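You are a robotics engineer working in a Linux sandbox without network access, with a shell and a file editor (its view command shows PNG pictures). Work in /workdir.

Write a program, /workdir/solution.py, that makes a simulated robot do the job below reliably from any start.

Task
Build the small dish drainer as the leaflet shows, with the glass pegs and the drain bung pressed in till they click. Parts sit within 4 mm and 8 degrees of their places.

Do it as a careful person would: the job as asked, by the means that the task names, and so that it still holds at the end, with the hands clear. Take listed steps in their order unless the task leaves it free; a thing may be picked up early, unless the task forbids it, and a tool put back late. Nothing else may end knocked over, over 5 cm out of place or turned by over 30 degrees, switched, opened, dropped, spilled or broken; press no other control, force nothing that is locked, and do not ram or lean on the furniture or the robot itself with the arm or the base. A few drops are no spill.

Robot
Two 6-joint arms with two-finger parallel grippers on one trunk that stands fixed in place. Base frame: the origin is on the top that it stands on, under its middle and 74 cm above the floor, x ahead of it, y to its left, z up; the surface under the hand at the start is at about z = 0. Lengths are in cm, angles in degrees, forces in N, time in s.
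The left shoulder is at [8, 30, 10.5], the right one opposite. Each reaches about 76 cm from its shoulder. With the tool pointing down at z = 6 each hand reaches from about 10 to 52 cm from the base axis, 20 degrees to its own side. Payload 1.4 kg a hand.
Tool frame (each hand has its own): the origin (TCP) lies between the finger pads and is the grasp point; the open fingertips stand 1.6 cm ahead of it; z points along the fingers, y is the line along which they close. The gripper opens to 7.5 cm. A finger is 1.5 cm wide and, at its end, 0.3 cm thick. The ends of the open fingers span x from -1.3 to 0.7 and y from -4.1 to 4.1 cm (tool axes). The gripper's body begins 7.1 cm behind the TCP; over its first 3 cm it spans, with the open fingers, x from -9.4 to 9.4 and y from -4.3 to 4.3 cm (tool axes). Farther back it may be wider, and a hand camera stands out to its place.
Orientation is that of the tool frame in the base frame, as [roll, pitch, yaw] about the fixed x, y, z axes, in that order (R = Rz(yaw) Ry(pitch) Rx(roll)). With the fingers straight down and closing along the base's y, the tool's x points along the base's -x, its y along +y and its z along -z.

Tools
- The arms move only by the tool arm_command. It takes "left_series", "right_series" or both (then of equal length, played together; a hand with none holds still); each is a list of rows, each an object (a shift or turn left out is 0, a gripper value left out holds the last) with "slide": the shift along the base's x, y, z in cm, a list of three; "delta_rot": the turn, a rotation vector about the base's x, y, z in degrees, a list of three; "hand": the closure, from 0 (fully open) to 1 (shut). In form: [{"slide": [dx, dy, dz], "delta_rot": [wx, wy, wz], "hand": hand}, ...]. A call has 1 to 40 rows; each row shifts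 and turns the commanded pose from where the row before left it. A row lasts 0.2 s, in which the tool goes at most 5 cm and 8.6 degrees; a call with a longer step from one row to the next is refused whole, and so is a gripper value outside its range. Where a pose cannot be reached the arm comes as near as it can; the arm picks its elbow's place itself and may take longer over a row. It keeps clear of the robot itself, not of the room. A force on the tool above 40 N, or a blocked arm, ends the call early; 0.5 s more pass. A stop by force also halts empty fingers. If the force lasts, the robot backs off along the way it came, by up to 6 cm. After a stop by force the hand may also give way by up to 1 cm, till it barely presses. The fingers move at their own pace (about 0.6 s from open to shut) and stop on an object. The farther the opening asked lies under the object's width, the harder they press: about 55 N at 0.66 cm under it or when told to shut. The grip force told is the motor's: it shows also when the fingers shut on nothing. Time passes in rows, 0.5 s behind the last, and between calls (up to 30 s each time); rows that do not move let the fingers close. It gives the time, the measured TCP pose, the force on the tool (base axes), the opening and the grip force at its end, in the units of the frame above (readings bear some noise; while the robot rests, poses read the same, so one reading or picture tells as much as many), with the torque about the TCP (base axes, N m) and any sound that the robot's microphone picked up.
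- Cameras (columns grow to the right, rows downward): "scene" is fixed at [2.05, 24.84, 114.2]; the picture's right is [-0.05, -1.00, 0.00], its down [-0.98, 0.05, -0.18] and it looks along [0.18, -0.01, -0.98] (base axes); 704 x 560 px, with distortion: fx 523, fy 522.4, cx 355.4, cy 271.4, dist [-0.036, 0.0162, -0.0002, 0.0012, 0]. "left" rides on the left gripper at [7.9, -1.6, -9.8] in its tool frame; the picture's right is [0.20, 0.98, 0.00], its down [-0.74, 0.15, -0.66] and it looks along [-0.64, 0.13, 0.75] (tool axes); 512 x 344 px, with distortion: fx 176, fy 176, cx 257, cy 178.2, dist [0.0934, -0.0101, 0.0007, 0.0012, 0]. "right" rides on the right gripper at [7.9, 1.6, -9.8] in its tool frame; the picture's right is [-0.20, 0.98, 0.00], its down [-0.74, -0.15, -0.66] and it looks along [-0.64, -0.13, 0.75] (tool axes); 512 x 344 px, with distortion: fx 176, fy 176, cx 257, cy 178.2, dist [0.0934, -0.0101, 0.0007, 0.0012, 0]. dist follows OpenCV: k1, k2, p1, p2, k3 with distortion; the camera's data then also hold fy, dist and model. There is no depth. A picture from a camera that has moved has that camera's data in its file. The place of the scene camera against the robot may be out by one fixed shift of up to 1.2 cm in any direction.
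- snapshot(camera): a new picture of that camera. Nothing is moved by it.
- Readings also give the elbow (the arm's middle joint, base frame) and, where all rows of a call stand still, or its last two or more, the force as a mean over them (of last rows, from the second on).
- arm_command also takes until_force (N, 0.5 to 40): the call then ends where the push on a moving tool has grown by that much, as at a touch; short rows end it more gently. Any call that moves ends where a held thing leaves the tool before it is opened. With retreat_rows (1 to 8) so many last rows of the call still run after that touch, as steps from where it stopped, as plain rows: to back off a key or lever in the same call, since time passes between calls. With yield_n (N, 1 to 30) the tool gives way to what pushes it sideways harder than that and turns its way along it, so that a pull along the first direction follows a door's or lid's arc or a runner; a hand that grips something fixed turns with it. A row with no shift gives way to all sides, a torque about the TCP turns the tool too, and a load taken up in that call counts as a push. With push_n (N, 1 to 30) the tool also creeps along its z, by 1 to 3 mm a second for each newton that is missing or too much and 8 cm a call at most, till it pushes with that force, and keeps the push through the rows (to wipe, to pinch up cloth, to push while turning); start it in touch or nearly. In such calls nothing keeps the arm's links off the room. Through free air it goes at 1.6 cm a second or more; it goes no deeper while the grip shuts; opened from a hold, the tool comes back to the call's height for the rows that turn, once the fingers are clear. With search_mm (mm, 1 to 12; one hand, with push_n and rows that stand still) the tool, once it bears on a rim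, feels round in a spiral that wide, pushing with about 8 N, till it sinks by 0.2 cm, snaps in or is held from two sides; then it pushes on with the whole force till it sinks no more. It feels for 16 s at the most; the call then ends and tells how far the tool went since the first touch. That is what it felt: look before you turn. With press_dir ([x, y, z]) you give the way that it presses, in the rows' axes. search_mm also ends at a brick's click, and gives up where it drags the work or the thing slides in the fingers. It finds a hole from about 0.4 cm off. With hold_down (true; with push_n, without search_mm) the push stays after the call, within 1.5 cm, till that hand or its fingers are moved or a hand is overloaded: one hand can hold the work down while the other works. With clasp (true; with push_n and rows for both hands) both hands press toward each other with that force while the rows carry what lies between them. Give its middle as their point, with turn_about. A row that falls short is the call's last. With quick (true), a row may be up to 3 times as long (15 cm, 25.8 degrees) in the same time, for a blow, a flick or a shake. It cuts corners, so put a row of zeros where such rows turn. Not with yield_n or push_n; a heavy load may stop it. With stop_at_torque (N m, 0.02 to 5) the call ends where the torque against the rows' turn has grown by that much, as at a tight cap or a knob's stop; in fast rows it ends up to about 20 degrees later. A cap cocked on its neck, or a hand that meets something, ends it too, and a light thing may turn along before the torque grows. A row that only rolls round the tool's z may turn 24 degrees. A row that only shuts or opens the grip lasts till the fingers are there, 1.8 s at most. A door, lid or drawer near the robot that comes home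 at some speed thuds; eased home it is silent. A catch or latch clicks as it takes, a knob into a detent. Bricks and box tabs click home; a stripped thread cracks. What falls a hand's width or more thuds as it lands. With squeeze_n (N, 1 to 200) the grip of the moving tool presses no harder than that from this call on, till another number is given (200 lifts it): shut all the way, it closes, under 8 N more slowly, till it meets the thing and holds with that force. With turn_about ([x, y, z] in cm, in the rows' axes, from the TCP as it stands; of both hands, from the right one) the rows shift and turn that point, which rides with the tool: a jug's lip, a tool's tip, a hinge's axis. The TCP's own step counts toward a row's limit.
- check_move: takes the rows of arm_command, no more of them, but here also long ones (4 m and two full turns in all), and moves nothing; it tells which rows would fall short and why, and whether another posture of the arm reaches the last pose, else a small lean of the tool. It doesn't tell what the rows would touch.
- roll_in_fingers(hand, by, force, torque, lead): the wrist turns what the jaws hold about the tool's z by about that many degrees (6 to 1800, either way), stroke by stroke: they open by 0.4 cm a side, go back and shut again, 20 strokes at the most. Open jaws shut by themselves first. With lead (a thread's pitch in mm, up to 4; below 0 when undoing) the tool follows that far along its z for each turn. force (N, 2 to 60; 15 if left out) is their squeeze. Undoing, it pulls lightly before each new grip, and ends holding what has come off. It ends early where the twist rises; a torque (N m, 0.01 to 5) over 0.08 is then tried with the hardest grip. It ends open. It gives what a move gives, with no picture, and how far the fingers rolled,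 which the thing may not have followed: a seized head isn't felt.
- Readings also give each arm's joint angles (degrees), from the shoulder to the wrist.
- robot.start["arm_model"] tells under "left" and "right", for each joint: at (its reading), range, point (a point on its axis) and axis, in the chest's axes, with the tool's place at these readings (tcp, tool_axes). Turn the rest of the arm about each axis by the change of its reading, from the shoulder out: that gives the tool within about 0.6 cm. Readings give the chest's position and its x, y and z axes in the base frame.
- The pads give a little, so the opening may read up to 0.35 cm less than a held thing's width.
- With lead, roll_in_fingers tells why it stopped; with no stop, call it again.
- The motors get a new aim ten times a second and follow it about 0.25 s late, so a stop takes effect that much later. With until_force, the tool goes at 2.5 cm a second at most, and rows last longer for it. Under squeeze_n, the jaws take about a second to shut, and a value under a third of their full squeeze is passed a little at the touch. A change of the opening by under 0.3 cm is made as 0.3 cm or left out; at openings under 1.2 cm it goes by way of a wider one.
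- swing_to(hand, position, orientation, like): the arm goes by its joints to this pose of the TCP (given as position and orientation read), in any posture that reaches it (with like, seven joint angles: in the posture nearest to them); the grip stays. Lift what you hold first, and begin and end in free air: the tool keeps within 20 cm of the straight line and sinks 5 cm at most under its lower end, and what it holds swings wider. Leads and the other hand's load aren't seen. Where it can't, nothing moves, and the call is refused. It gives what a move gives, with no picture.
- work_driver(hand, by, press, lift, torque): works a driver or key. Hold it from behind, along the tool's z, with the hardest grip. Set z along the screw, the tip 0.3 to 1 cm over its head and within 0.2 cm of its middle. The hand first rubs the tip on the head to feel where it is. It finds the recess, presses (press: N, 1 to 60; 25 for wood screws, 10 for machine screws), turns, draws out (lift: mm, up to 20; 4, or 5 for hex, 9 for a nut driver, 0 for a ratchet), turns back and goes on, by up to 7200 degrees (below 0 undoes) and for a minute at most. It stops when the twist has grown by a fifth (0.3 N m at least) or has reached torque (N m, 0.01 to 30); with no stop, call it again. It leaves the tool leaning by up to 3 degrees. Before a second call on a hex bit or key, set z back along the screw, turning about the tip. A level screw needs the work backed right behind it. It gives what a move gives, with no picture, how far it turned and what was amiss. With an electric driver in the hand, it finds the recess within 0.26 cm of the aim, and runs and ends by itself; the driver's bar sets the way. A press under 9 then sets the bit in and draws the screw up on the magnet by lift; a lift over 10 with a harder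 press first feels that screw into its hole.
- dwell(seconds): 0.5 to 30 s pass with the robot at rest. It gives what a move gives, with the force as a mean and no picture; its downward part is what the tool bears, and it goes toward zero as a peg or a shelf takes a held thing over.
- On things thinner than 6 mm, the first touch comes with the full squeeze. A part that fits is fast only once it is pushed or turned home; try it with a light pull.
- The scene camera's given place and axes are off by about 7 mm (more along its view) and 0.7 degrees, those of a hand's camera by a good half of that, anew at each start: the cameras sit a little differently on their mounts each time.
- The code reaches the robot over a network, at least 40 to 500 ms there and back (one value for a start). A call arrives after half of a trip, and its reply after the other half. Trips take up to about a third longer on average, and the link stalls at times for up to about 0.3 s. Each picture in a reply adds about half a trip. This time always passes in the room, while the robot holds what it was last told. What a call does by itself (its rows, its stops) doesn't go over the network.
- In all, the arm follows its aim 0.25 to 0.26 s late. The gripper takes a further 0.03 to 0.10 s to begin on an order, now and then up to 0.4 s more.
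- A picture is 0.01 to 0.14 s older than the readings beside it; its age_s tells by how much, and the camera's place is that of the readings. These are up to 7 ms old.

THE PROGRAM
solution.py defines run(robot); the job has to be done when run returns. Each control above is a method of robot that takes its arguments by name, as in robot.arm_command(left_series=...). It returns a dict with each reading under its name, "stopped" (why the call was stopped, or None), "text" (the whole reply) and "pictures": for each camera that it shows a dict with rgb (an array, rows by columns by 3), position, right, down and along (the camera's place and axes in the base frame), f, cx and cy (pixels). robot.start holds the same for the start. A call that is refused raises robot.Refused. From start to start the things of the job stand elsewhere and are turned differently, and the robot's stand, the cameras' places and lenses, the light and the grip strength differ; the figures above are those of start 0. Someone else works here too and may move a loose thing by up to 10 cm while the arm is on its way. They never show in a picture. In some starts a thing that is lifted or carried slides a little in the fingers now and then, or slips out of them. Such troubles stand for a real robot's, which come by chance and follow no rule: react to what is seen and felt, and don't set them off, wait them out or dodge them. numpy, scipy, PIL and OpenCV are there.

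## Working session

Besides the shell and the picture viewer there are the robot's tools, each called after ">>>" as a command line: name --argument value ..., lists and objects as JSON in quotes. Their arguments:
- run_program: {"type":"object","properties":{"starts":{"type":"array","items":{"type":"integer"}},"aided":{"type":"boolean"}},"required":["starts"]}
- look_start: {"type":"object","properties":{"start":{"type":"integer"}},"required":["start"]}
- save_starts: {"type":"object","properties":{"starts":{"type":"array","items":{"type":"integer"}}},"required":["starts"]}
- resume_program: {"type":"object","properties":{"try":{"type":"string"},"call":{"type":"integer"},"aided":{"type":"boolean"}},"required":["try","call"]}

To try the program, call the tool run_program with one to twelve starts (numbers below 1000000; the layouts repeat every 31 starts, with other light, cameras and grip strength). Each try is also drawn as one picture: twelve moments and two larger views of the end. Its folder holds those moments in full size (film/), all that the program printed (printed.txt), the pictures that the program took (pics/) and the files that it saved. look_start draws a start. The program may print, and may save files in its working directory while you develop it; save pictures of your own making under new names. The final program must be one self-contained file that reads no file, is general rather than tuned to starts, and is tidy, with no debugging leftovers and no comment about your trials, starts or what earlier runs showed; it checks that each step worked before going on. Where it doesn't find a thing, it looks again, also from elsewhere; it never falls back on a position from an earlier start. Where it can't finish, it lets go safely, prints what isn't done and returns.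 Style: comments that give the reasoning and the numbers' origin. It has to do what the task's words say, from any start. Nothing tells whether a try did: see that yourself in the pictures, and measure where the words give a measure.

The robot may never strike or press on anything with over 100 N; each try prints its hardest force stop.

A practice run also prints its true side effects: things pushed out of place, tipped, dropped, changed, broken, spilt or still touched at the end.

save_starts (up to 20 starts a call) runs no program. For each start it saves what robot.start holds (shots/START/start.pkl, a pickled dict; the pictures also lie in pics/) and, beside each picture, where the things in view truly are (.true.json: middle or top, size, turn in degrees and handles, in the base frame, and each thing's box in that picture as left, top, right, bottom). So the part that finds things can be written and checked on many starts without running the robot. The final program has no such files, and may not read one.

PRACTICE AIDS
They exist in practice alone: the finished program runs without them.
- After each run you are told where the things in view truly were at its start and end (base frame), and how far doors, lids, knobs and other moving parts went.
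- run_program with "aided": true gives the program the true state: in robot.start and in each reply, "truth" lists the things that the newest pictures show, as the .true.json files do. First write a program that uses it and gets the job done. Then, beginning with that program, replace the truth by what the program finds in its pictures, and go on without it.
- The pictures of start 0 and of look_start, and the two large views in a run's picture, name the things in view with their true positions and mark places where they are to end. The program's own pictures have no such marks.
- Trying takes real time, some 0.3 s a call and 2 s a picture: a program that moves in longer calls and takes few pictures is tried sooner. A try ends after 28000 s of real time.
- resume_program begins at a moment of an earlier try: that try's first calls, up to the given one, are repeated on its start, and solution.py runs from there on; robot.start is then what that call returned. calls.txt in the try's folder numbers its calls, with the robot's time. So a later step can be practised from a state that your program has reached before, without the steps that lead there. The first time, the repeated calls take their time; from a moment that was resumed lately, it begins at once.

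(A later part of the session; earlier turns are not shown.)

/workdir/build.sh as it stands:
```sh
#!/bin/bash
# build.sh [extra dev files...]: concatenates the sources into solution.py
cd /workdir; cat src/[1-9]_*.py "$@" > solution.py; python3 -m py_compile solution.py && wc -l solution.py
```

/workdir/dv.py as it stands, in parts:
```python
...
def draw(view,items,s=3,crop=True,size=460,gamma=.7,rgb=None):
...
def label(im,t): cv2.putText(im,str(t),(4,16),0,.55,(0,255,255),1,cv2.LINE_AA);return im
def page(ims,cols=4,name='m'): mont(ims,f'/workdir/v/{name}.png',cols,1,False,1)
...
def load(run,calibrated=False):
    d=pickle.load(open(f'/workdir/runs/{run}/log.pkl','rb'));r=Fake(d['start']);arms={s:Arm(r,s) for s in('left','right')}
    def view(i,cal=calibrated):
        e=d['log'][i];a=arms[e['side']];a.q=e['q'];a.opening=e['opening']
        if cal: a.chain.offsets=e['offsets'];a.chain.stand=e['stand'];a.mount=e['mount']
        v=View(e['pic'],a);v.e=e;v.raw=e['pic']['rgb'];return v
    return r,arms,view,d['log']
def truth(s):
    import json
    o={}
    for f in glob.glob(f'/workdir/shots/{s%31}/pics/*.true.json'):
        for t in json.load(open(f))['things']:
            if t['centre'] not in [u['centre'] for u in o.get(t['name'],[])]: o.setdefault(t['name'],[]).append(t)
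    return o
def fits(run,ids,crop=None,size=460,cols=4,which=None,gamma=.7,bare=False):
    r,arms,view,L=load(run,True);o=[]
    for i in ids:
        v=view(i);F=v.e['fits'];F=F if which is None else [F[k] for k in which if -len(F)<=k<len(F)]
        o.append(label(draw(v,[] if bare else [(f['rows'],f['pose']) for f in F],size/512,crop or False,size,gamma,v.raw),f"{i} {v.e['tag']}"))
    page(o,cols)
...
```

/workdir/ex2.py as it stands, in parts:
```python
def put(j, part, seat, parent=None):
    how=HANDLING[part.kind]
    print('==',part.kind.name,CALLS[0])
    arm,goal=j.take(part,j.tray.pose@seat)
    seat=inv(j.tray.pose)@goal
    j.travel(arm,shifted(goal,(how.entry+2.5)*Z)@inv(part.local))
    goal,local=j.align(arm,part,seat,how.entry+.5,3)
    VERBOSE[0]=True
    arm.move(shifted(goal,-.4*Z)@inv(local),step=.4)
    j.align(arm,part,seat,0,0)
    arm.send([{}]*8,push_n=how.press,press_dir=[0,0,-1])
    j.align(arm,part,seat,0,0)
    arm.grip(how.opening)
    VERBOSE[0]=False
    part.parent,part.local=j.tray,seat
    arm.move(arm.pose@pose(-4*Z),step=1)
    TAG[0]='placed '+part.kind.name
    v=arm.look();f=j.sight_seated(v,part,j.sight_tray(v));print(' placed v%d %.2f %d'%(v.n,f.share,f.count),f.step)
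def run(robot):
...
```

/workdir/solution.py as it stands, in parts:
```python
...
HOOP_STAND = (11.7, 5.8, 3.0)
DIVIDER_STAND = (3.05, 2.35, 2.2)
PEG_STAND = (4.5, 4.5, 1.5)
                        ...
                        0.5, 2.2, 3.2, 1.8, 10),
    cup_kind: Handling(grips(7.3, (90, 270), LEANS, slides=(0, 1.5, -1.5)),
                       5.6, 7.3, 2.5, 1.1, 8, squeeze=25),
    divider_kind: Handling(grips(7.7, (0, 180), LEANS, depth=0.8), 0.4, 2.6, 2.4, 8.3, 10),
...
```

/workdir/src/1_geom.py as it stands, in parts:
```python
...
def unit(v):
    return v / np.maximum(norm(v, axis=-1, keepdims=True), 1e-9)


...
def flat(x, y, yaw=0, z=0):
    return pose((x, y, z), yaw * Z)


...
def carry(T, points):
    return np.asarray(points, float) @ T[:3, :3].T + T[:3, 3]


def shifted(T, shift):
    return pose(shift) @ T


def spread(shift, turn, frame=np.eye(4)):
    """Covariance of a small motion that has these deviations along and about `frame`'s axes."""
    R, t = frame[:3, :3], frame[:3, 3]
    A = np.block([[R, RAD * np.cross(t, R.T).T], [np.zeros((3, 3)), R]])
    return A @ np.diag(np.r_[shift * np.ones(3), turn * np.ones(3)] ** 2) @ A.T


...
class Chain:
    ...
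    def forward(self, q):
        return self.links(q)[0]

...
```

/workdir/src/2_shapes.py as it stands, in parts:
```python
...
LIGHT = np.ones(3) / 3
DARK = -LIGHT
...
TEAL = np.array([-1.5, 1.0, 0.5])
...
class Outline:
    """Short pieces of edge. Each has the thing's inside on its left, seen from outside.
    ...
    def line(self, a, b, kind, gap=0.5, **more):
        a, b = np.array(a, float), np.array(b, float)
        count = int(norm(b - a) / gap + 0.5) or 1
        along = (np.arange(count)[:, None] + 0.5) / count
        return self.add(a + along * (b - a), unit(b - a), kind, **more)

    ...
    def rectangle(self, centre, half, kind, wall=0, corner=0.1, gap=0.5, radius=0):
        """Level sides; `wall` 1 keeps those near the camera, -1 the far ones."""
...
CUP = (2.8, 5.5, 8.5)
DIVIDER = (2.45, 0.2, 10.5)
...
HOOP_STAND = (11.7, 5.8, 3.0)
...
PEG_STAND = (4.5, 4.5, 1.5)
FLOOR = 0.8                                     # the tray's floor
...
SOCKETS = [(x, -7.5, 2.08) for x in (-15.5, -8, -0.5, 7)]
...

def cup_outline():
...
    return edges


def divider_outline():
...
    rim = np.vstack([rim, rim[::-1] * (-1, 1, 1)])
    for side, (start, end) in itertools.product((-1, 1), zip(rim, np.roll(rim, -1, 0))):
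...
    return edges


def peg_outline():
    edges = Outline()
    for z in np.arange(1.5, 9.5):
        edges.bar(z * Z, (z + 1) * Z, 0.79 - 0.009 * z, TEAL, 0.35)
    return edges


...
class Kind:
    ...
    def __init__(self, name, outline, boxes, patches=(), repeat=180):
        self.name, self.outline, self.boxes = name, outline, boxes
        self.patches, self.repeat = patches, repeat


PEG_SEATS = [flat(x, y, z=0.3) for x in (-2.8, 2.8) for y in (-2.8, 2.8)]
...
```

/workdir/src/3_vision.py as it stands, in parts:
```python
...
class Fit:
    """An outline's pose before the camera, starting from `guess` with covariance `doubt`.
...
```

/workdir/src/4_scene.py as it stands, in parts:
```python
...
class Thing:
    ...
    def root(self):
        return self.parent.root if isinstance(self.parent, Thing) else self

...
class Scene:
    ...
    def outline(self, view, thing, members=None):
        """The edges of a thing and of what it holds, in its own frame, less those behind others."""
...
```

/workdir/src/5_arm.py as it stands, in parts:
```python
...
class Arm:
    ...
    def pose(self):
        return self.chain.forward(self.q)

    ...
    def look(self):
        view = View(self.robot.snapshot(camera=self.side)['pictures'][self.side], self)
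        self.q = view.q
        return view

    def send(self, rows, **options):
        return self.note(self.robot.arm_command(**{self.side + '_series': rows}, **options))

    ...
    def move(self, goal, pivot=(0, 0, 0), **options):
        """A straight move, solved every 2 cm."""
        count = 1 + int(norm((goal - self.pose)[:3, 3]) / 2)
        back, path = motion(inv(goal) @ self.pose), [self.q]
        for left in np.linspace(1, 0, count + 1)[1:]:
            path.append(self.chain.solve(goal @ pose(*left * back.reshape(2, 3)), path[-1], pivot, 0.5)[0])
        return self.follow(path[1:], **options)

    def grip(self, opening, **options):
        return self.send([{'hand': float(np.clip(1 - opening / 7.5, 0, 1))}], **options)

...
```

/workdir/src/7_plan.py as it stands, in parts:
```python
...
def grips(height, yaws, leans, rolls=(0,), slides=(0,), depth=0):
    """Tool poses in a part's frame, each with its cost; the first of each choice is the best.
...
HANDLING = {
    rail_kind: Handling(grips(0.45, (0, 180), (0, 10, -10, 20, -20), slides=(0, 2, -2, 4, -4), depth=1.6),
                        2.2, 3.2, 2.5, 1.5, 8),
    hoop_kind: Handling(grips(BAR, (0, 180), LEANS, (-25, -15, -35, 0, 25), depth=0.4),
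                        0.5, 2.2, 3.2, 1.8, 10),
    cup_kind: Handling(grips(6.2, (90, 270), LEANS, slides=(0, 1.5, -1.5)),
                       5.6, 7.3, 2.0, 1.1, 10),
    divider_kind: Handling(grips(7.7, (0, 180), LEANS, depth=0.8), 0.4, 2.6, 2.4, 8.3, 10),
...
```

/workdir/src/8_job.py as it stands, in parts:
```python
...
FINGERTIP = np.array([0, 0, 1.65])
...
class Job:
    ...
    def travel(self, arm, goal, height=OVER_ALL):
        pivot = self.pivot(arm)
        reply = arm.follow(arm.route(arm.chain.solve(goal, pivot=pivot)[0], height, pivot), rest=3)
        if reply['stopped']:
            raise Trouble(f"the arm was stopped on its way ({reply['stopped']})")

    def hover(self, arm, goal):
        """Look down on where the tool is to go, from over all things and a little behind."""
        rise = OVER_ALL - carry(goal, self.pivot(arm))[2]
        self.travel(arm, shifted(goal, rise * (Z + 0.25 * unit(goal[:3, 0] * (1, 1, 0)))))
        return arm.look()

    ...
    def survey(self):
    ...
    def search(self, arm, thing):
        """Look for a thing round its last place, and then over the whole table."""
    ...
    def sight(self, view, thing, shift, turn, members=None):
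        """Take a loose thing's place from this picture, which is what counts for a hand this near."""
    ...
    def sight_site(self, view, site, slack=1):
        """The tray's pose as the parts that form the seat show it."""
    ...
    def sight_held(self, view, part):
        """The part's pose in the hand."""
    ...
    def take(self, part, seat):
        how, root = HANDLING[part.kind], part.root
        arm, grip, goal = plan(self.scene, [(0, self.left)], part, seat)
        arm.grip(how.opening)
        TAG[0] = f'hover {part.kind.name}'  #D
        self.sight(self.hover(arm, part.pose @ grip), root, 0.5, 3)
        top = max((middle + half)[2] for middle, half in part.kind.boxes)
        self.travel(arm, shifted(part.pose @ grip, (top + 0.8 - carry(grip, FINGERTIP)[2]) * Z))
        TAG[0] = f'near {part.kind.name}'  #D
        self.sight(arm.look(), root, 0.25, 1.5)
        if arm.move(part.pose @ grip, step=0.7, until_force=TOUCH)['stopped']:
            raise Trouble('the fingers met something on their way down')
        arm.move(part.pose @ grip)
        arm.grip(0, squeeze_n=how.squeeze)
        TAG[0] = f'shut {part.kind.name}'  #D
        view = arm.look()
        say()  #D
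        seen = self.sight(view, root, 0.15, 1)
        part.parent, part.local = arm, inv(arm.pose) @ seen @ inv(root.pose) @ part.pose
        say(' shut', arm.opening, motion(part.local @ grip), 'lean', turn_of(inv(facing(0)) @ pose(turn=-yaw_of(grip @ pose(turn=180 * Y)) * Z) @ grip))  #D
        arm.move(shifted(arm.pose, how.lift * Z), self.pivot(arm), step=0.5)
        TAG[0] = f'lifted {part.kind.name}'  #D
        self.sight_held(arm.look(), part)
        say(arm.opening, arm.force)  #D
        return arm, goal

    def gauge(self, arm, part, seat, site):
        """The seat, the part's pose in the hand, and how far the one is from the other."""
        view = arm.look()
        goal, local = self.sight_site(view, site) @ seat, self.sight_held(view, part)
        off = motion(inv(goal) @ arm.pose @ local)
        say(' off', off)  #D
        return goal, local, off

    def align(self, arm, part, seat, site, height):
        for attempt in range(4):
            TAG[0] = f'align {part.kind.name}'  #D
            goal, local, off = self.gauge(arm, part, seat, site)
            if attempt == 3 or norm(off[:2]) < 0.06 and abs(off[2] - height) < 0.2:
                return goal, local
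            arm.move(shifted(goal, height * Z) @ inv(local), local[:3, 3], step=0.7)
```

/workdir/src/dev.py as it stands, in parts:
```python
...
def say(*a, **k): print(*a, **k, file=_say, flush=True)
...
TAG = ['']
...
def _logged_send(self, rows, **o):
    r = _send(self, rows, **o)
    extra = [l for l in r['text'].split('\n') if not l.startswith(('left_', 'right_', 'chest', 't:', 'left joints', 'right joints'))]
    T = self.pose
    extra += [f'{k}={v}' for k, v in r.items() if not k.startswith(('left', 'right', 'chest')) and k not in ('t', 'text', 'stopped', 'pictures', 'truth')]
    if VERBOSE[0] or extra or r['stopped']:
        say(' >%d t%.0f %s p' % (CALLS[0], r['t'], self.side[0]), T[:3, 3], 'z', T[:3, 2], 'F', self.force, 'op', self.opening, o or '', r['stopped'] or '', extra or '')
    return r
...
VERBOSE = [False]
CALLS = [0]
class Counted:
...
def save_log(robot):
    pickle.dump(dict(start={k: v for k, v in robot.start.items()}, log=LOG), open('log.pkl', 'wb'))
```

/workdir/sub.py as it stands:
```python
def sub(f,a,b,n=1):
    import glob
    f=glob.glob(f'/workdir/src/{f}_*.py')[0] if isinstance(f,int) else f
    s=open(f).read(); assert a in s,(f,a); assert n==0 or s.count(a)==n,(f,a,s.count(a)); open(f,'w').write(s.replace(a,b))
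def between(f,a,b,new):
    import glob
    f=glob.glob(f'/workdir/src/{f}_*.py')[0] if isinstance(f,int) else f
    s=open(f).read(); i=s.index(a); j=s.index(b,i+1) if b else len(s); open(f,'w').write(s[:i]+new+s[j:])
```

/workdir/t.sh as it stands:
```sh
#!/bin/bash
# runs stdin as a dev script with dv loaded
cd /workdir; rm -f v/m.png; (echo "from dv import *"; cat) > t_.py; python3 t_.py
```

View /workdir/v/m.png

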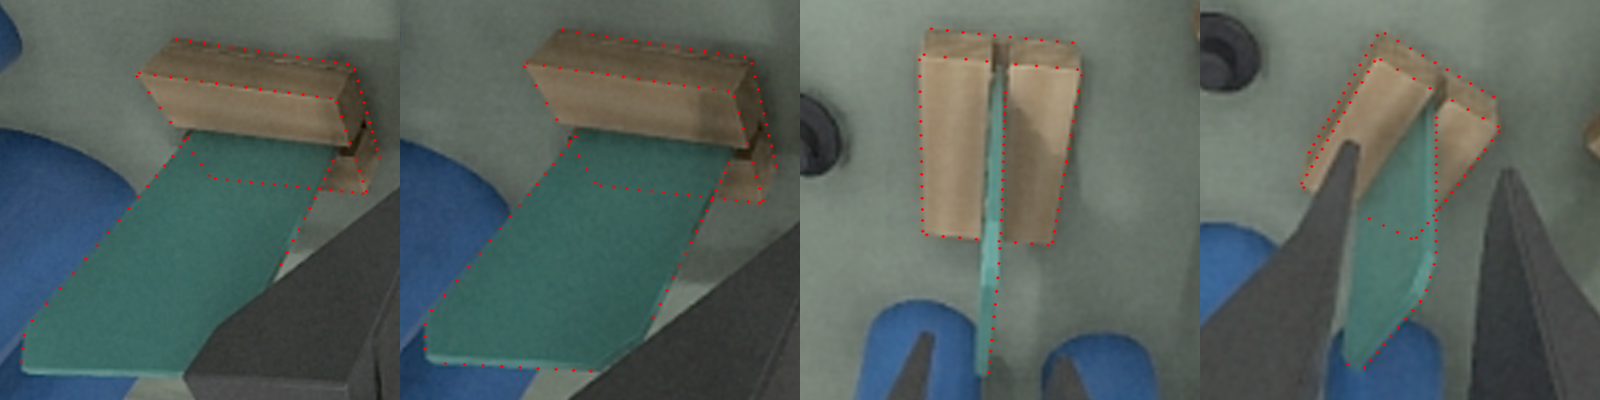

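```bash
cd /workdir && python3 - <<'E'
from sub import *
sub(2,'DIVIDER_STAND = (3.05, 2.35, 2.2)','DIVIDER_STAND = (3.03, 2.52, 2.04)')
between(2,'def cup_outline','def peg_outline','''def cup_outline():
    """The rim inside and out, the foot, and the four rounded corners."""
    edges, top = Outline(), CUP[2] * Z
    edges.rectangle(top, (2.82, 5.56), LIGHT, -1, corner=0.8, gap=0.4)
    edges.rectangle(top, (2.54, 5.23), DARK, corner=0.7, gap=0.4)
    edges.rectangle(0.1 * Z, (2.75, 5.45), LIGHT, 1, corner=0.8, gap=0.3)
    for x, y in itertools.product((-1, 1), repeat=2):
        ends = np.array([(2.22 * x, 4.86 * y, 0.6), (2.22 * x, 4.86 * y, 8)])
        edges.line(*ends[::x * y], LIGHT, face=x * X, back=y * Y, radius=0.63)
        edges.line(*ends[::-x * y], LIGHT, face=y * Y, back=x * X, radius=0.63)
    return edges


def divider_outline():
    """A plate with bevelled upper corners. An edge is on its silhouette where one of the edge's
    two faces shows and the other does not."""
    edges, rim = Outline(), np.array([(2.42, 0, 0), (2.42, 0, 9.5), (1.82, 0, 10.47)])
    rim = np.vstack([rim, rim[::-1] * (-1, 1, 1)])
    for side, (start, end) in itertools.product((-1, 1), zip(rim, np.roll(rim, -1, 0))):
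        narrow = np.cross(Y, unit(end - start))
        ends = np.array([start, end]) + side * DIVIDER[1] * Y
        edges.line(*ends[::-side], TEAL, 0.4, face=side * Y, back=narrow)
        edges.line(*ends[::side], TEAL, 0.4, face=narrow, back=side * Y)
    return edges


''')
sub(7,"grips(7.3, (90, 270)","grips(6.2, (90, 270)")
sub(7,"5.6, 7.3, 2.5, 1.1, 8, squeeze=25)","5.6, 7.3, 2.0, 1.1, 10)")
E
python3 tdet.py 2>&1 | sed 's/ stand//g' | cut -c1-170
```

```text
1 rail 1.00 e0.1 | rail 1.00 e0.1 | hoop 0.91 e0.2 | cup 0.99 e0.2 | peg 1.00 e0.1 | divider 1.00 e0.5 | bung 0.79 e? 4s
0 rail 1.00 e0.3 | rail 0.99 e0.2 | hoop 0.92 e0.5 | cup 0.87 e0.4 | peg 0.95 e0.4 | divider 1.00 e0.8 | bung 0.83 e? 3s
5 rail 1.00 e0.1 | rail 1.00 e0.1 | hoop 0.87 e0.7 | cup 0.84 e0.1 | peg 0.96 e0.1 | divider 0.88 e0.3 | bung 0.90 e0.2 3s
16 rail 1.00 e0.1 | rail 1.00 e0.2 | hoop 0.93 e0.1 | cup 0.91 e0.2 | peg 1.00 e0.1 | divider 0.99 e0.2 | bung 0.79 e? 3s
17 rail 1.00 e0.0 | rail 1.00 e0.1 | hoop 0.90 e0.3 | cup 0.88 e0.1 | peg 1.00 e0.1 | divider 0.95 e0.4 | bung 0.88 e? 3s
19 rail 1.00 e0.0 | rail 1.00 e0.1 | hoop 0.89 e0.1 | cup 0.86 e0.1 | peg 0.98 e0.0 | divider 0.95 e0.6 | bung 0.81 e? 3s
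26 rail 1.00 e0.0 | rail 1.00 e0.2 | hoop 0.91 e0.1 | cup 0.95 e0.2 | peg 1.00 e0.1 | divider 0.93 e0.3 | bung 0.92 e? 3s
23 rail 1.00 e0.2 | rail 0.99 e0.2 | hoop 0.89 e1.5 | cup 0.83 e0.4 | peg 0.98 e0.1 | divider 0.92 e0.5 | bung 0.93 e0.3 3s
12 rail 1.00 e0.3 | rail 1.00 e0.5 | hoop 0.90 e0.5 | cup 0.80 e0.4 | peg 0.97 e0.4 | divider 0.78 e0.7 | bung 0.88 e? 4s
20 rail 1.00 e0.4 | rail 0.99 e0.2 | hoop 0.86 e0.2 | cup 0.82 e0.3 | peg 0.95 e0.3 | divider 0.78 e0.6 | bung 0.83 e0.3 4s
```

```bash
cd /workdir && cat > ex3.py <<'E'
def put(j, part, seat, site=(), err=(0,0,0)):
    how=HANDLING[part.kind]
    say('==',part.kind.name,CALLS[0])
    if part.root.local is None: j.search(j.left,part.root)
    for k in range(3):
        try:
            arm,goal=j.take(part,j.tray.pose@seat);break
        except Moved as m: say(m);j.search(j.left,m.thing)
    seat=inv(j.tray.pose)@goal
    TAG[0]='over '+part.kind.name
    v=j.hover(arm,goal@inv(part.local));j.sight_site(v,site,3);j.sight_held(v,part);say()
    j.travel(arm,shifted(j.tray.pose@seat,(how.entry+1.5)*Z)@inv(part.local))
    goal,local=j.align(arm,part,seat,site,how.entry+.4)
    VERBOSE[0]=True
    arm.move(shifted(goal,(how.entry-.6)*Z+err)@inv(local),local[:3,3],step=.2,until_force=6)
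    TAG[0]='down '+part.kind.name
    off=j.gauge(arm,part,seat,site)[2]
    if off[2]>how.entry-.35:
        r=arm.send([{}]*8,push_n=how.press,press_dir=[0,0,-1],search_mm=5);say(r['text'][-400:])
        j.gauge(arm,part,seat,site)
    if how.entry>3:
        arm.move(shifted(goal,.3*Z)@inv(local),local[:3,3],step=.4,until_force=12)
    r=arm.send([{}]*8,push_n=how.press,press_dir=[0,0,-1])
    TAG[0]='pressed '+part.kind.name
    j.gauge(arm,part,seat,site)
    arm.grip(how.opening)
    VERBOSE[0]=False
    part.parent,part.local=j.tray,seat
    arm.move(shifted(arm.pose,4*Z),step=1)
    TAG[0]='placed '+part.kind.name
    v=arm.look();T=j.sight_site(v,())
    f=Fit(v,j.scene.outline(v,part,[part]),inv(v.camera)@T@seat,spread(.2,1));say(' placed v%d %.2f %d'%(v.n,f.share,f.count),f.step)
def run(robot):
    robot=Counted(robot)
    try:
        j=Job(robot);j.survey()
        put(j,j.cup,flat(15,4.5,0,FLOOR),err=(-.25,0,0))
        put(j,j.divider,flat(15,4.5,0,FLOOR+.25),[j.cup])
        for p,(x,y,z),e in list(zip(j.pegs,SOCKETS,(0,.3))):put(j,p,flat(x,y,0,FLOOR),err=(e,0,0))
        put(j,j.bung,flat(15,-7.5,0,FLOOR))
    finally: save_log(robot)
E
./build.sh src/dev.py ex3.py
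cat > sayv.sh <<'E'
#!/bin/bash
# compact view of a run's say.txt
sed 's/\[ */[/g; s/ *\]/]/g; s/  */ /g; s/\([[ -]\)0\./\1./g; s/-\.\([] ]\)/0\1/g; s/; the commanded pose now lies.*//' /workdir/runs/$1/say.txt
E
chmod +x sayv.sh
```

```text
1207 solution.py
```

>>> run_program --starts '[1]'

```text
start 1: the program crashed; ended at 154 s after 76 calls; force stops 0; side effects: wf shell0 was pushed out of place; dd cup is still touched; picture: runs/013_start1/film.png
truly, at the start (base frame, cm): drainer base middle [26.7, 31.4, 1.2], turned -91.0 degrees; drainer rail middle [42.9, 47.7, 0.9], turned -88.0 degrees; drainer rail middle [44.8, 12.3, 0.9], turned -92.0 degrees; plate hoop middle [12.7, 63.9, 5.1], turned -5.0 degrees; plate hoop middle [16.1, 63.6, 5.1], turned -5.0 degrees; plate hoop middle [19.5, 63.3, 5.1], turned -5.0 degrees; plate hoop middle [22.8, 63.0, 5.1], turned -5.0 degrees; plate hoop middle [26.2, 62.8, 5.1], turned -5.0 degrees; plate hoop middle [29.6, 62.5, 5.1], turned -5.0 degrees; plate hoop middle [33.0, 62.2, 5.1], turned -5.0 degrees; cutlery cup middle [19.4, 4.5, 4.3], turned -87.0 degrees; cup divider middle [25.8, -5.5, 5.7], turned -83.0 degrees; glass peg middle [32.9, 6.3, 5.6], turned -90.0 degrees; glass peg middle [38.5, 6.3, 5.6], turned -90.0 degrees; glass peg middle [32.9, 0.7, 5.6], turned -90.0 degrees; glass peg middle [38.5, 0.7, 5.6], turned -90.0 degrees
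truly, at the end (base frame, cm): drainer base middle [26.7, 31.4, 1.2], turned -91.0 degrees; drainer rail middle [42.9, 47.7, 0.9], turned -88.0 degrees; drainer rail middle [44.8, 12.3, 0.9], turned -92.0 degrees; plate hoop middle [12.7, 63.9, 5.1], turned -5.0 degrees; plate hoop middle [16.1, 63.6, 5.1], turned -5.0 degrees; plate hoop middle [19.5, 63.3, 5.1], turned -5.0 degrees; plate hoop middle [22.8, 63.0, 5.1], turned -5.0 degrees; plate hoop middle [26.2, 62.8, 5.1], turned -5.0 degrees; plate hoop middle [29.6, 62.5, 5.1], turned -5.0 degrees; plate hoop middle [33.0, 62.2, 5.1], turned -5.0 degrees; cutlery cup middle [20.0, -3.2, 9.7], turned -158.0 degrees; cup divider middle [10.2, -11.8, 5.7], turned -69.0 degrees; glass peg middle [16.6, -16.4, 5.6], turned -48.0 degrees; glass peg middle [21.5, -13.5, 5.6], turned -48.0 degrees; glass peg middle [19.6, -20.7, 5.6], turned -59.0 degrees; glass peg middle [24.5, -17.8, 5.6], turned -60.0 degrees
Traceback (most recent call last):
  File "solution.py", line 1204, in run
    put(j,j.divider,flat(15,4.5,0,FLOOR+.25),[j.cup])
    ~~~^^^^^^^^^^^^^^^^^^^^^^^^^^^^^^^^^^^^^^^^^^^^^^
  File "solution.py", line 1175, in put
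    seat=inv(j.tray.pose)@goal
                          ^^^^
UnboundLocalError: cannot access local variable 'goal' where it is not associated with a value
```

```bash
cd /workdir && ./sayv.sh $(ls runs | tail -1) | cut -c1-330
```

```text
cal [.97 .99 1. .99 1. .98 .99 1. .99 .91 1.] [.15 .63 -.3 1.51 .96 -2.02]
rail (array([42.38, 47.99]), 92); rail (array([44.21, 12.63]), 88); hoop stand (array([22.32, 63.41]), 175); cup (array([18.84, 4.67]), 94); peg stand (array([35.16, 3.84]), 0); divider stand (array([25.33, -5.3]), 98); bung (array([18.5 , -6.41]), 0); 
== cup 21
 v11 cup .95 165 [.18 -.29 -.18 .04 .04 .24] v12 cup .93 165 [-.11 .12 -.11 0 .08 -.21]
 v13 cup .92 101 [.04 .01 -.14 -.06 .01 .47] shut 5.53 [.13 .04 .11 -.12 .11 -.88] lean [. -10. .]
 held .89 101 [.01 0 . -.05 -.01 .06] slid .89 [.01 0 . -.06 -.02 .09]5.53 [.2 .2 -1.5]
 v15 base 1.00 69 [.04 .04 0 .05 0 -.1] held .65 101 [. .01 -.01 .04 .03 .05] slid .73 [-.03 .03 .12 -.21 .33 -.28]
 v16 base .98 61 [.06 .14 .03 .04 .08 .03] held .81 101 [0 .01 0 .04 .02 .08] slid .83 [. .01 -.01 .04 .02 .16] off [.15 .6 2.6 .7 -.01 -.29]
 v17 base .98 56 [-.08 .06 .03 .02 .09 .06] held .79 101 [0 .01 -.01 .08 .03 .05] slid .79 [0 .01 -.01 .09 .03 .09] off [-.07 .14 1.56 . .32 -.22]
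 v18 base .96 55 [-.02 .06 .02 .06 .12 -.14] held .83 101 [0 .01 0 .04 .03 .07] slid .84 [. .01 -.01 .05 .03 .11] off [-.07 .15 1.43 .16 .13 -.17]
 v19 base 1.00 56 [-.12 .05 .02 .1 .11 .06] held .80 101 [0 .01 0 .04 .01 .01] slid .80 [0 .01 0 .04 .02 .02] off [-.13 -.04 1.55 .01 .2 -.11]
 >43 t89 l p [30.77 16.58 8.21] z [.18 -.01 -.98] F [-2.4 .7 -.3] op 5.53 {'until_force': 6} stopped in row 5 (left hand): the force on the tool changed by as much as was asked
 v20 base .98 56 [-.01 -.04 .04 .07 .07 .1] held .75 101 [0 .01 .01 .01 .03 .03] slid .75 [-.02 .01 .04 -.04 .11 -.1] off [-.05 -.03 1.06 -.01 .16 -.08]
 >45 t96 l p [30.89 16.54 7.22] z [.16 .01 -.99] F [-.6 .9 3.] op 5.53 {'push_n': 10, 'press_dir': [0, 0, -1], 'search_mm': 5} stopped in row 8 (left hand): it sank and bears again, or is held from two sides; the commanded pose is now the measured one ['the left tool went since the first touch: [.17, .01, -.99]', 'stopped in row
81.8, 89.6, .3]
right_elbow: [19.11, -29.88, 34.5]
left joints allow a turn about the tool's z of: [150.0, -90.0]
the left tool went since the first touch: [.17, .01, -.99]
chest position: [.02, .0, 10.49]
chest axes: [[1.0, .0, .0], [.0, 1.0, .0], [.0, .0, 1.0]]
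stopped in row 8 (left hand): it sank and bears again, or is held from two sides; the commanded pose is now the measured one
 v21 base 1.00 56 [.05 .03 .01 .03 .09 -.22] held .80 101 [.02 .06 .04 .8 -.03 .3] slid .83 [.05 .07 .03 .96 -.1 .63] off [.12 -.05 .13 1.59 -.92 .44]
 >47 t99 l p [30.87 16.54 7.16] z [.16 .01 -.99] F [-.9 .9 9.3] op 5.53 {'push_n': 10, 'press_dir': [0, 0, -1]} 
 v22 base .98 64 [-.02 -.04 -.01 -.02 .13 0] held .81 101 [.02 .06 .03 .79 -.03 .32] slid .82 [.05 .07 .03 .93 -.11 .62] off [.1 -.07 .09 1.48 -.85 .41]
 >49 t102 l p [30.88 16.5 7.23] z [.17 .01 -.99] F [-.1 .3 -.3] op 7.33 
 v23 base 1.00 85 [0 -.02 .05 .12 .08 .14] placed v23 .84 165 [.03 -.11 -.1 . .15 -.13]
== divider 51
 v24 divider stand .08 116 [.1 .29 0 .01 -.01 1.38]the divider stand is not at its place
 SEARCH divider stand
 v26 divider stand .07 101 [-.4 1.03 .01 .03 .02 .4]the divider stand is not at its place
 SEARCH divider stand
 v33 divider stand .21 100 [.25 .31 -.01 .02 -.02 .17]the divider stand is not at its place
 SEARCH divider stand
```

```bash
cd /workdir && ./t.sh <<'E'
fits('013_start1',[23,24],size=600,cols=2,bare=True)
r,arms,view,L=load('013_start1',True);print([(i,L[i]['opening']) for i in (23,24,25)], arms['left'].chain.forward(view(23).q)[:3,3])
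E
```

```text
[(23, 7.33), (24, 5.51), (25, 5.51)] [30.96 16.51 10.72]
```

View /workdir/v/m.png

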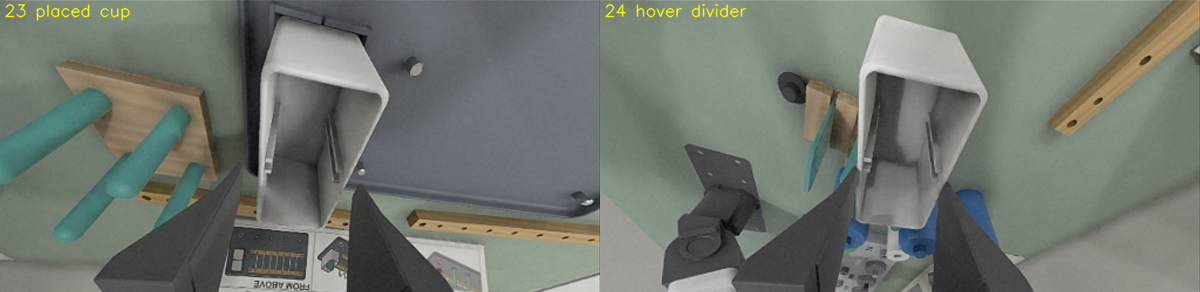

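```bash
cd /workdir && python3 - <<'E'
from sub import *
sub(8,'''        arm.grip(how.opening)
        TAG[0] = f'hover {part.kind.name}'  #D
        self.sight(self.hover(arm, part.pose @ grip), root, 0.5, 3)
        top = max((middle + half)[2] for middle, half in part.kind.boxes)
        self.travel(arm, shifted(part.pose @ grip, (top + 0.8 - carry(grip, FINGERTIP)[2]) * Z))
''','''        TAG[0] = f'hover {part.kind.name}'  #D
        self.sight(self.hover(arm, part.pose @ grip), root, 0.5, 3)
        arm.grip(how.opening)
        self.travel(arm, shifted(part.pose @ grip, (part.kind.top + 1 - carry(grip, FINGERTIP)[2]) * Z))
''')
sub(2,"        self.patches, self.repeat = patches, repeat\n","        self.patches, self.repeat = patches, repeat\n        self.top = max((middle + half)[2] for middle, half in boxes)\n")
sub('ex3.py',"arm.move(shifted(arm.pose,4*Z),step=1)","arm.move(shifted(arm.pose,(carry(part.pose,part.kind.top*Z)[2]+1.5-carry(arm.pose,FINGERTIP)[2])*Z),step=1)")
sub('ex3.py',";say(r['text'][-400:])","")
sub('src/dev.py',"r['stopped'] or '', extra or '')","(r['stopped'] or '').split(';')[0], [e for e in extra if not e.startswith('stopped')] or '')")
sub('src/dev.py',"k not in ('t', 'text',","not k.startswith('the left tool went') and k not in ('t', 'text',")
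E
./build.sh src/dev.py ex3.py
```

```text
1207 solution.py
```

>>> run_program --starts '[1]'

```text
start 1: the program crashed; ended at 259 s after 131 calls; force stops 0; side effects: wf shell0 is still touched; picture: runs/014_start1/film.png
truly, at the start (base frame, cm): drainer base middle [26.7, 31.4, 1.2], turned -91.0 degrees; drainer rail middle [42.9, 47.7, 0.9], turned -88.0 degrees; drainer rail middle [44.8, 12.3, 0.9], turned -92.0 degrees; plate hoop middle [12.7, 63.9, 5.1], turned -5.0 degrees; plate hoop middle [16.1, 63.6, 5.1], turned -5.0 degrees; plate hoop middle [19.5, 63.3, 5.1], turned -5.0 degrees; plate hoop middle [22.8, 63.0, 5.1], turned -5.0 degrees; plate hoop middle [26.2, 62.8, 5.1], turned -5.0 degrees; plate hoop middle [29.6, 62.5, 5.1], turned -5.0 degrees; plate hoop middle [33.0, 62.2, 5.1], turned -5.0 degrees; cutlery cup middle [19.4, 4.5, 4.3], turned -87.0 degrees; cup divider middle [25.8, -5.5, 5.7], turned -83.0 degrees; glass peg middle [32.9, 6.3, 5.6], turned -90.0 degrees; glass peg middle [38.5, 6.3, 5.6], turned -90.0 degrees; glass peg middle [32.9, 0.7, 5.6], turned -90.0 degrees; glass peg middle [38.5, 0.7, 5.6], turned -90.0 degrees
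truly, at the end (base frame, cm): drainer base middle [26.7, 31.4, 1.2], turned -91.0 degrees; drainer rail middle [42.9, 47.7, 0.9], turned -88.0 degrees; drainer rail middle [44.8, 12.3, 0.9], turned -92.0 degrees; plate hoop middle [12.7, 63.9, 5.1], turned -5.0 degrees; plate hoop middle [16.1, 63.6, 5.1], turned -5.0 degrees; plate hoop middle [19.5, 63.3, 5.1], turned -5.0 degrees; plate hoop middle [22.8, 63.0, 5.1], turned -5.0 degrees; plate hoop middle [26.2, 62.8, 5.1], turned -5.0 degrees; plate hoop middle [29.6, 62.5, 5.1], turned -5.0 degrees; plate hoop middle [33.0, 62.2, 5.1], turned -5.0 degrees; cutlery cup middle [31.0, 16.4, 5.1], turned -92.0 degrees; cup divider middle [31.1, 16.3, 6.5], turned -92.0 degrees; glass peg middle [19.3, 39.6, 6.1], turned -21.0 degrees; glass peg middle [38.9, 6.0, 5.6], turned -87.0 degrees; glass peg middle [19.5, 47.1, 6.1], turned -2.0 degrees; glass peg middle [39.2, 0.4, 5.6], turned -87.0 degrees
Traceback (most recent call last):
  File "solution.py", line 1206, in run
    put(j,j.bung,flat(15,-7.5,0,FLOOR))
    ~~~^^^^^^^^^^^^^^^^^^^^^^^^^^^^^^^^
  File "solution.py", line 1173, in put
    arm,goal=j.take(part,j.tray.pose@seat);break
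             ~~~~~~^^^^^^^^^^^^^^^^^^^^^^^
  File "solution.py", line 1095, in take
    raise Trouble('the fingers met something on their way down')
<run_path>.Trouble: the fingers met something on their way down
```

```bash
cd /workdir && ./sayv.sh $(ls runs | tail -1) | cut -c1-300 | sed -n '/== divider/,$p'
```

```text
== divider 47
 v22 divider stand 1.00 116 [-.08 .2 .05 .09 .09 -.88] v23 divider stand .97 115 [-.09 0 .09 .09 .14 .06]
 v24 divider stand .99 83 [-.08 . .12 -.06 .12 -.28] shut .31 [-.03 -.01 -.12 .06 .16 .07] lean [. -10. .]
 held 1.00 43 [.02 .03 -.01 .18 -.03 .04] slid 1.00 [.07 .03 -.04 .26 -.31 .17]0.3 [-1.2 2.3 -1.6]
 v26 base .94 104 [-.12 -.22 -.03 -.11 -.02 .16] site .83 152 [-.08 .21 -.04 -.01 .01 -.86] held .90 42 [-.04 . .01 -.03 .1 .16] slid .93 [-.22 -.02 .01 -.06 1.2 .15]
 v27 base .88 83 [.23 .27 -.06 .14 -.01 -1.22] site .78 159 [-.24 -.11 -.08 -.01 -.02 .58] held 1.00 42 [-.02 .01 . .01 .05 .16] slid 1.00 [-.07 0 0 .01 .39 .25] off [-.06 -.01 10.15 -1.21 .38 .92]
 v28 base .86 87 [.01 .11 -.06 .03 .04 -.26] site .78 156 [-.26 -.13 -.07 0 -.02 .68] held 1.00 42 [-.02 0 . -.03 .04 .18] slid 1.00 [-.09 -.01 -.01 -.07 .51 .27] off [-.04 -.12 8.59 -.09 -.08 .23]
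 v29 base .90 84 [.04 .02 -.08 .01 .07 -.17] site .77 157 [-.27 -.12 -.06 0 -.01 .72] held 1.00 42 [-.02 . . 0 .04 .21] slid 1.00 [-.06 0 -.03 .01 .39 .4] off [-.12 -.22 8.66 -.07 .38 -.31]
 v30 base .91 85 [.01 .05 -.05 .03 .04 -.22] site .78 156 [-.27 -.15 -.05 0 -.01 .72] held 1.00 42 [-.02 . 0 .02 .04 .24] slid 1.00 [-.07 -.01 -.04 .02 .52 .47] off [-.06 -.1 8.58 .02 .25 -.23]
 >69 t139 l p [30.22 16.75 17.13] z [-.01 -.17 -.98] F [-.8 .3 1.] op .3 {'until_force': 6} 
 v31 base .88 89 [-.06 -.01 -.06 -.02 .08 .17] site .78 156 [-.31 -.03 -.05 0 0 .27] held 1.00 40 [-.01 .01 . .03 .03 .15] slid 1.00 [-.03 .01 -.01 .05 .34 .33] off [.02 .26 7.83 .47 -.13 .12]
 >71 t142 l p [30.23 16.79 17.02] z [-.01 -.17 -.98] F [-2.1 .2 .1] op .3 {'until_force': 12} stopped in row 3 (left hand): the force on the tool changed by as much as was asked 
 >72 t144 l p [30.2 16.82 16.97] z [0 -.17 -.98] F [-2.5 .7 8.9] op .3 {'push_n': 10, 'press_dir': [0, 0, -1]} 
 v32 base .85 89 [-.16 -.05 -.07 -.04 .1 .31] site .78 156 [-.34 .01 -.08 -.01 0 .15] held 1.00 40 [-.01 .01 0 .06 .02 .18] slid 1.00 [.01 .01 -.04 .13 .12 .46] off [-.01 .27 7.71 -.14 -.1 .22]
 >74 t146 l p [30.26 16.83 16.68] z [0 -.17 -.99] F [-.5 -.8 1.8] op 2.6 
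 v33 base .84 92 [-.02 .04 -.02 . .04 -.01] placed v33 .44 43 [.08 -.15 -.04 -.39 .12 -.17]
== peg 76
 v34 peg stand 1.00 223 [.09 -.09 .08 -.16 -.08 .02] v35 peg stand 1.00 202 [.13 . .14 -.21 -.16 .16]
 v36 peg stand .98 164 [.07 -.2 .1 -.15 -.11 -.21] shut 1.35 [-.2 -.06 -.14 .24 -.32 .19] lean [. -10. .]
 held 1.00 31 [.02 .02 . -.09 .03 -.01] slid 1.00 [.12 -.06 . -1.23 -1.32 .03]1.35 [-.8 1.6 -1.4]
 v38 base 1.00 112 [-.2 -.25 -.06 -.1 -.04 1.17] held 1.00 31 [.03 .05 0 .11 -.06 .02] slid 1.00 [-.02 .1 -.01 .62 .3 .06]
 v39 base 1.00 89 [.03 .04 .01 .07 -.05 -.17] held 1.00 31 [. .07 0 .13 .01 .02] slid 1.00 [-.26 .23 -.01 .72 .89 .02] off [-.18 .27 2.71 .57 .26 -.5]
 v40 base .98 83 [. .02 -.02 .05 -.1 .02] held 1.00 31 [.01 .08 0 .15 -.01 .02] slid 1.00 [-.19 .2 -.01 .55 .49 .04] off [.03 -.01 1.81 .05 -.07 -.25]
 >95 t186 l p [18.76 47.22 10.68] z [.11 .13 -.99] F [1. .5 .2] op 1.35 {'until_force': 6} 
 v41 base .98 84 [-.05 .01 .02 .07 -.01 .12] held 1.00 31 [.01 .08 0 .2 -.02 .03] slid 1.00 [-.27 .26 -.01 .81 .78 .03] off [-.05 .01 .66 .16 .02 -.15]
 >97 t189 l p [18.65 47.03 9.4] z [.11 .13 -.99] F [-.4 .1 26.6] op 1.35 {'push_n': 28, 'press_dir': [0, 0, -1]} ['heard: snap', 'heard=snap']
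 v42 base .94 78 [.34 -.27 -.33 -.69 -.55 -.15] held 1.00 31 [.02 .1 0 .21 -.04 .03] slid 1.00 [-.26 .28 -.01 .82 .82 .05] off [.1 -.11 -.24 -.6 -.57 .12]
 >99 t192 l p [18.78 47.2 9.86] z [.12 .14 -.98] F [. 1. .4] op 3.25 
 v43 base .96 72 [-.12 .09 .01 .08 .02 .17] placed v43 1.00 48 [-.13 .09 0 -.05 -.19 .]
== peg 101
 v44 peg stand .95 219 [.19 -.21 .08 -.23 -.04 2.87] v45 peg stand .95 187 [.03 -.17 .12 -.28 -.09 -.12]
 v46 peg stand .92 136 [.06 -.11 .14 -.38 -.05 -.13] shut 1.35 [-.19 . -.21 .5 -.38 .01] lean [. -10. .]
 held 1.00 31 [0 .02 0 0 .02 0] slid 1.00 [-.03 .03 . -.4 -.42 0]1.35 [-.6 -.2 -.6]
 v48 base .96 92 [.16 -.08 -.19 -.33 -.22 .07] held 1.00 31 [.03 .01 . .03 -.06 .01] slid 1.00 [.17 -.06 0 -.11 -.61 .06]
 v49 base .98 129 [-.02 -.08 -.07 -.04 .02 -.17] held 1.00 31 [. .06 0 .11 .01 .01] slid 1.00 [-.27 .21 -.01 .79 1.17 .01] off [-.23 -.17 2.86 -.21 .71 -.65]
 v50 base .99 120 [-.12 0 -.07 .02 .08 .26] held 1.00 31 [. .06 0 .12 . .02] slid 1.00 [-.25 .21 -.01 .78 1.03 .01] off [-.01 -.03 1.63 -.29 .03 -.27]
 >119 t233 l p [18.72 39.7 10.76] z [.14 .09 -.99] F [-1.3 .6 .4] op 1.35 {'until_force': 6} 
 v51 base .96 123 [.09 .04 -.07 .02 -.02 -.28] held 1.00 31 [-.01 .06 0 .11 .02 .01] slid 1.00 [-.28 .22 -.01 .77 1.15 .] off [0 -.02 .9 .2 -.1 .14]
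 >121 t236 l p [18.54 39.55 9.47] z [.14 .09 -.99] F [-2.8 .6 27.7] op 1.35 {'push_n': 28, 'press_dir': [0, 0, -1]} ['heard: snap', 'heard=snap']
 v52 base .91 111 [.23 -.3 -.45 -.79 -.35 .04] held 1.00 31 [-.01 .06 0 .1 .04 .01] slid 1.00 [-.36 .25 -.01 .85 1.43 -.02] off [.08 -.06 -.07 -.16 -.52 .09]
 >123 t239 l p [18.67 39.72 9.89] z [.15 .1 -.98] F [.1 -1.1 .6] op 3.25 
 v53 base .96 137 [-.16 .04 -.07 -.04 -.04 .17] placed v53 1.00 48 [-.06 .04 0 -.06 -.13 .]
== bung 125
 v54 bung .90 48 [-.04 . . . 0 0] v55 bung .91 46 [-.05 -.03 .01 -.01 .02 0] >131 t259 l p [19.45 -7.78 4.79] z [.07 -.06 -1.] F [-3.6 5.5 10.5] op 3.24 {'until_force': 14} stopped in row 6 (left hand): the force on the tool changed by as much as was asked 
```

```bash
cd /workdir
./t.sh <<'E'
o=[]
for s in (0,1,2,7,9,12,13,14,15,17,20,23,30,16,26):
    im=cv2.imread(f'shots/{s}/pics/000_scene.png');T=truth(s)
    b=T['cutlery cup'][0]['box'];cx,cy=(b[0]+b[2])//2+35,(b[1]+b[3])//2
    o.append(label(cv2.resize(cv2.getRectSubPix(im,(200,200),(cx,cy)),None,fx=1.6,fy=1.6,interpolation=cv2.INTER_CUBIC),s))
page(o,5)
E
```

```text
(no output)
```

View /workdir/v/m.png

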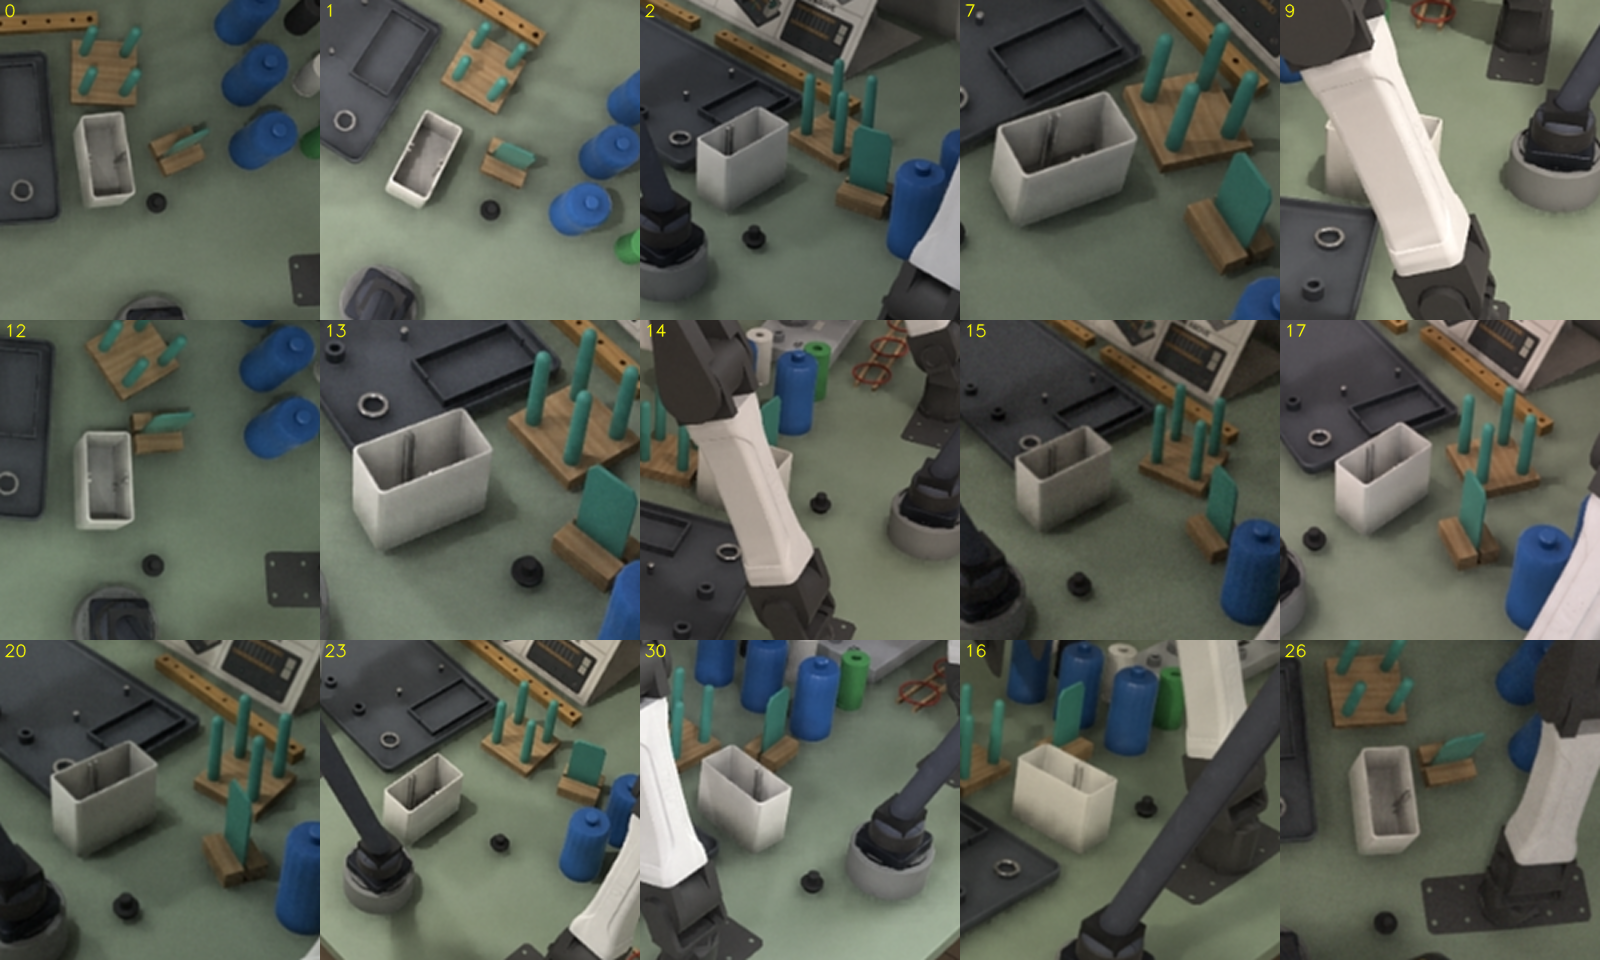

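```bash
cd /workdir && ./t.sh <<'E'
r,arms,view,L=load('014_start1',True)
o=[]
for i,c in ((37,(250,125,150)),(38,(250,125,150)),(40,(250,120,150)),(43,(250,110,170)),(55,(255,130,60)),(30,(255,130,220)),(33,(255,120,220)),(25,(255,130,220))):
    v=view(i);F=v.e['fits'][-1:] if i!=55 else []
    o.append(label(draw(v,[(f['rows'],f['pose']) for f in F] if i in(40,30) else [],crop=c,size=400,rgb=v.raw,gamma=.65 if i!=55 else .5),i))
page(o,4)
E
```

```text
(no output)
```

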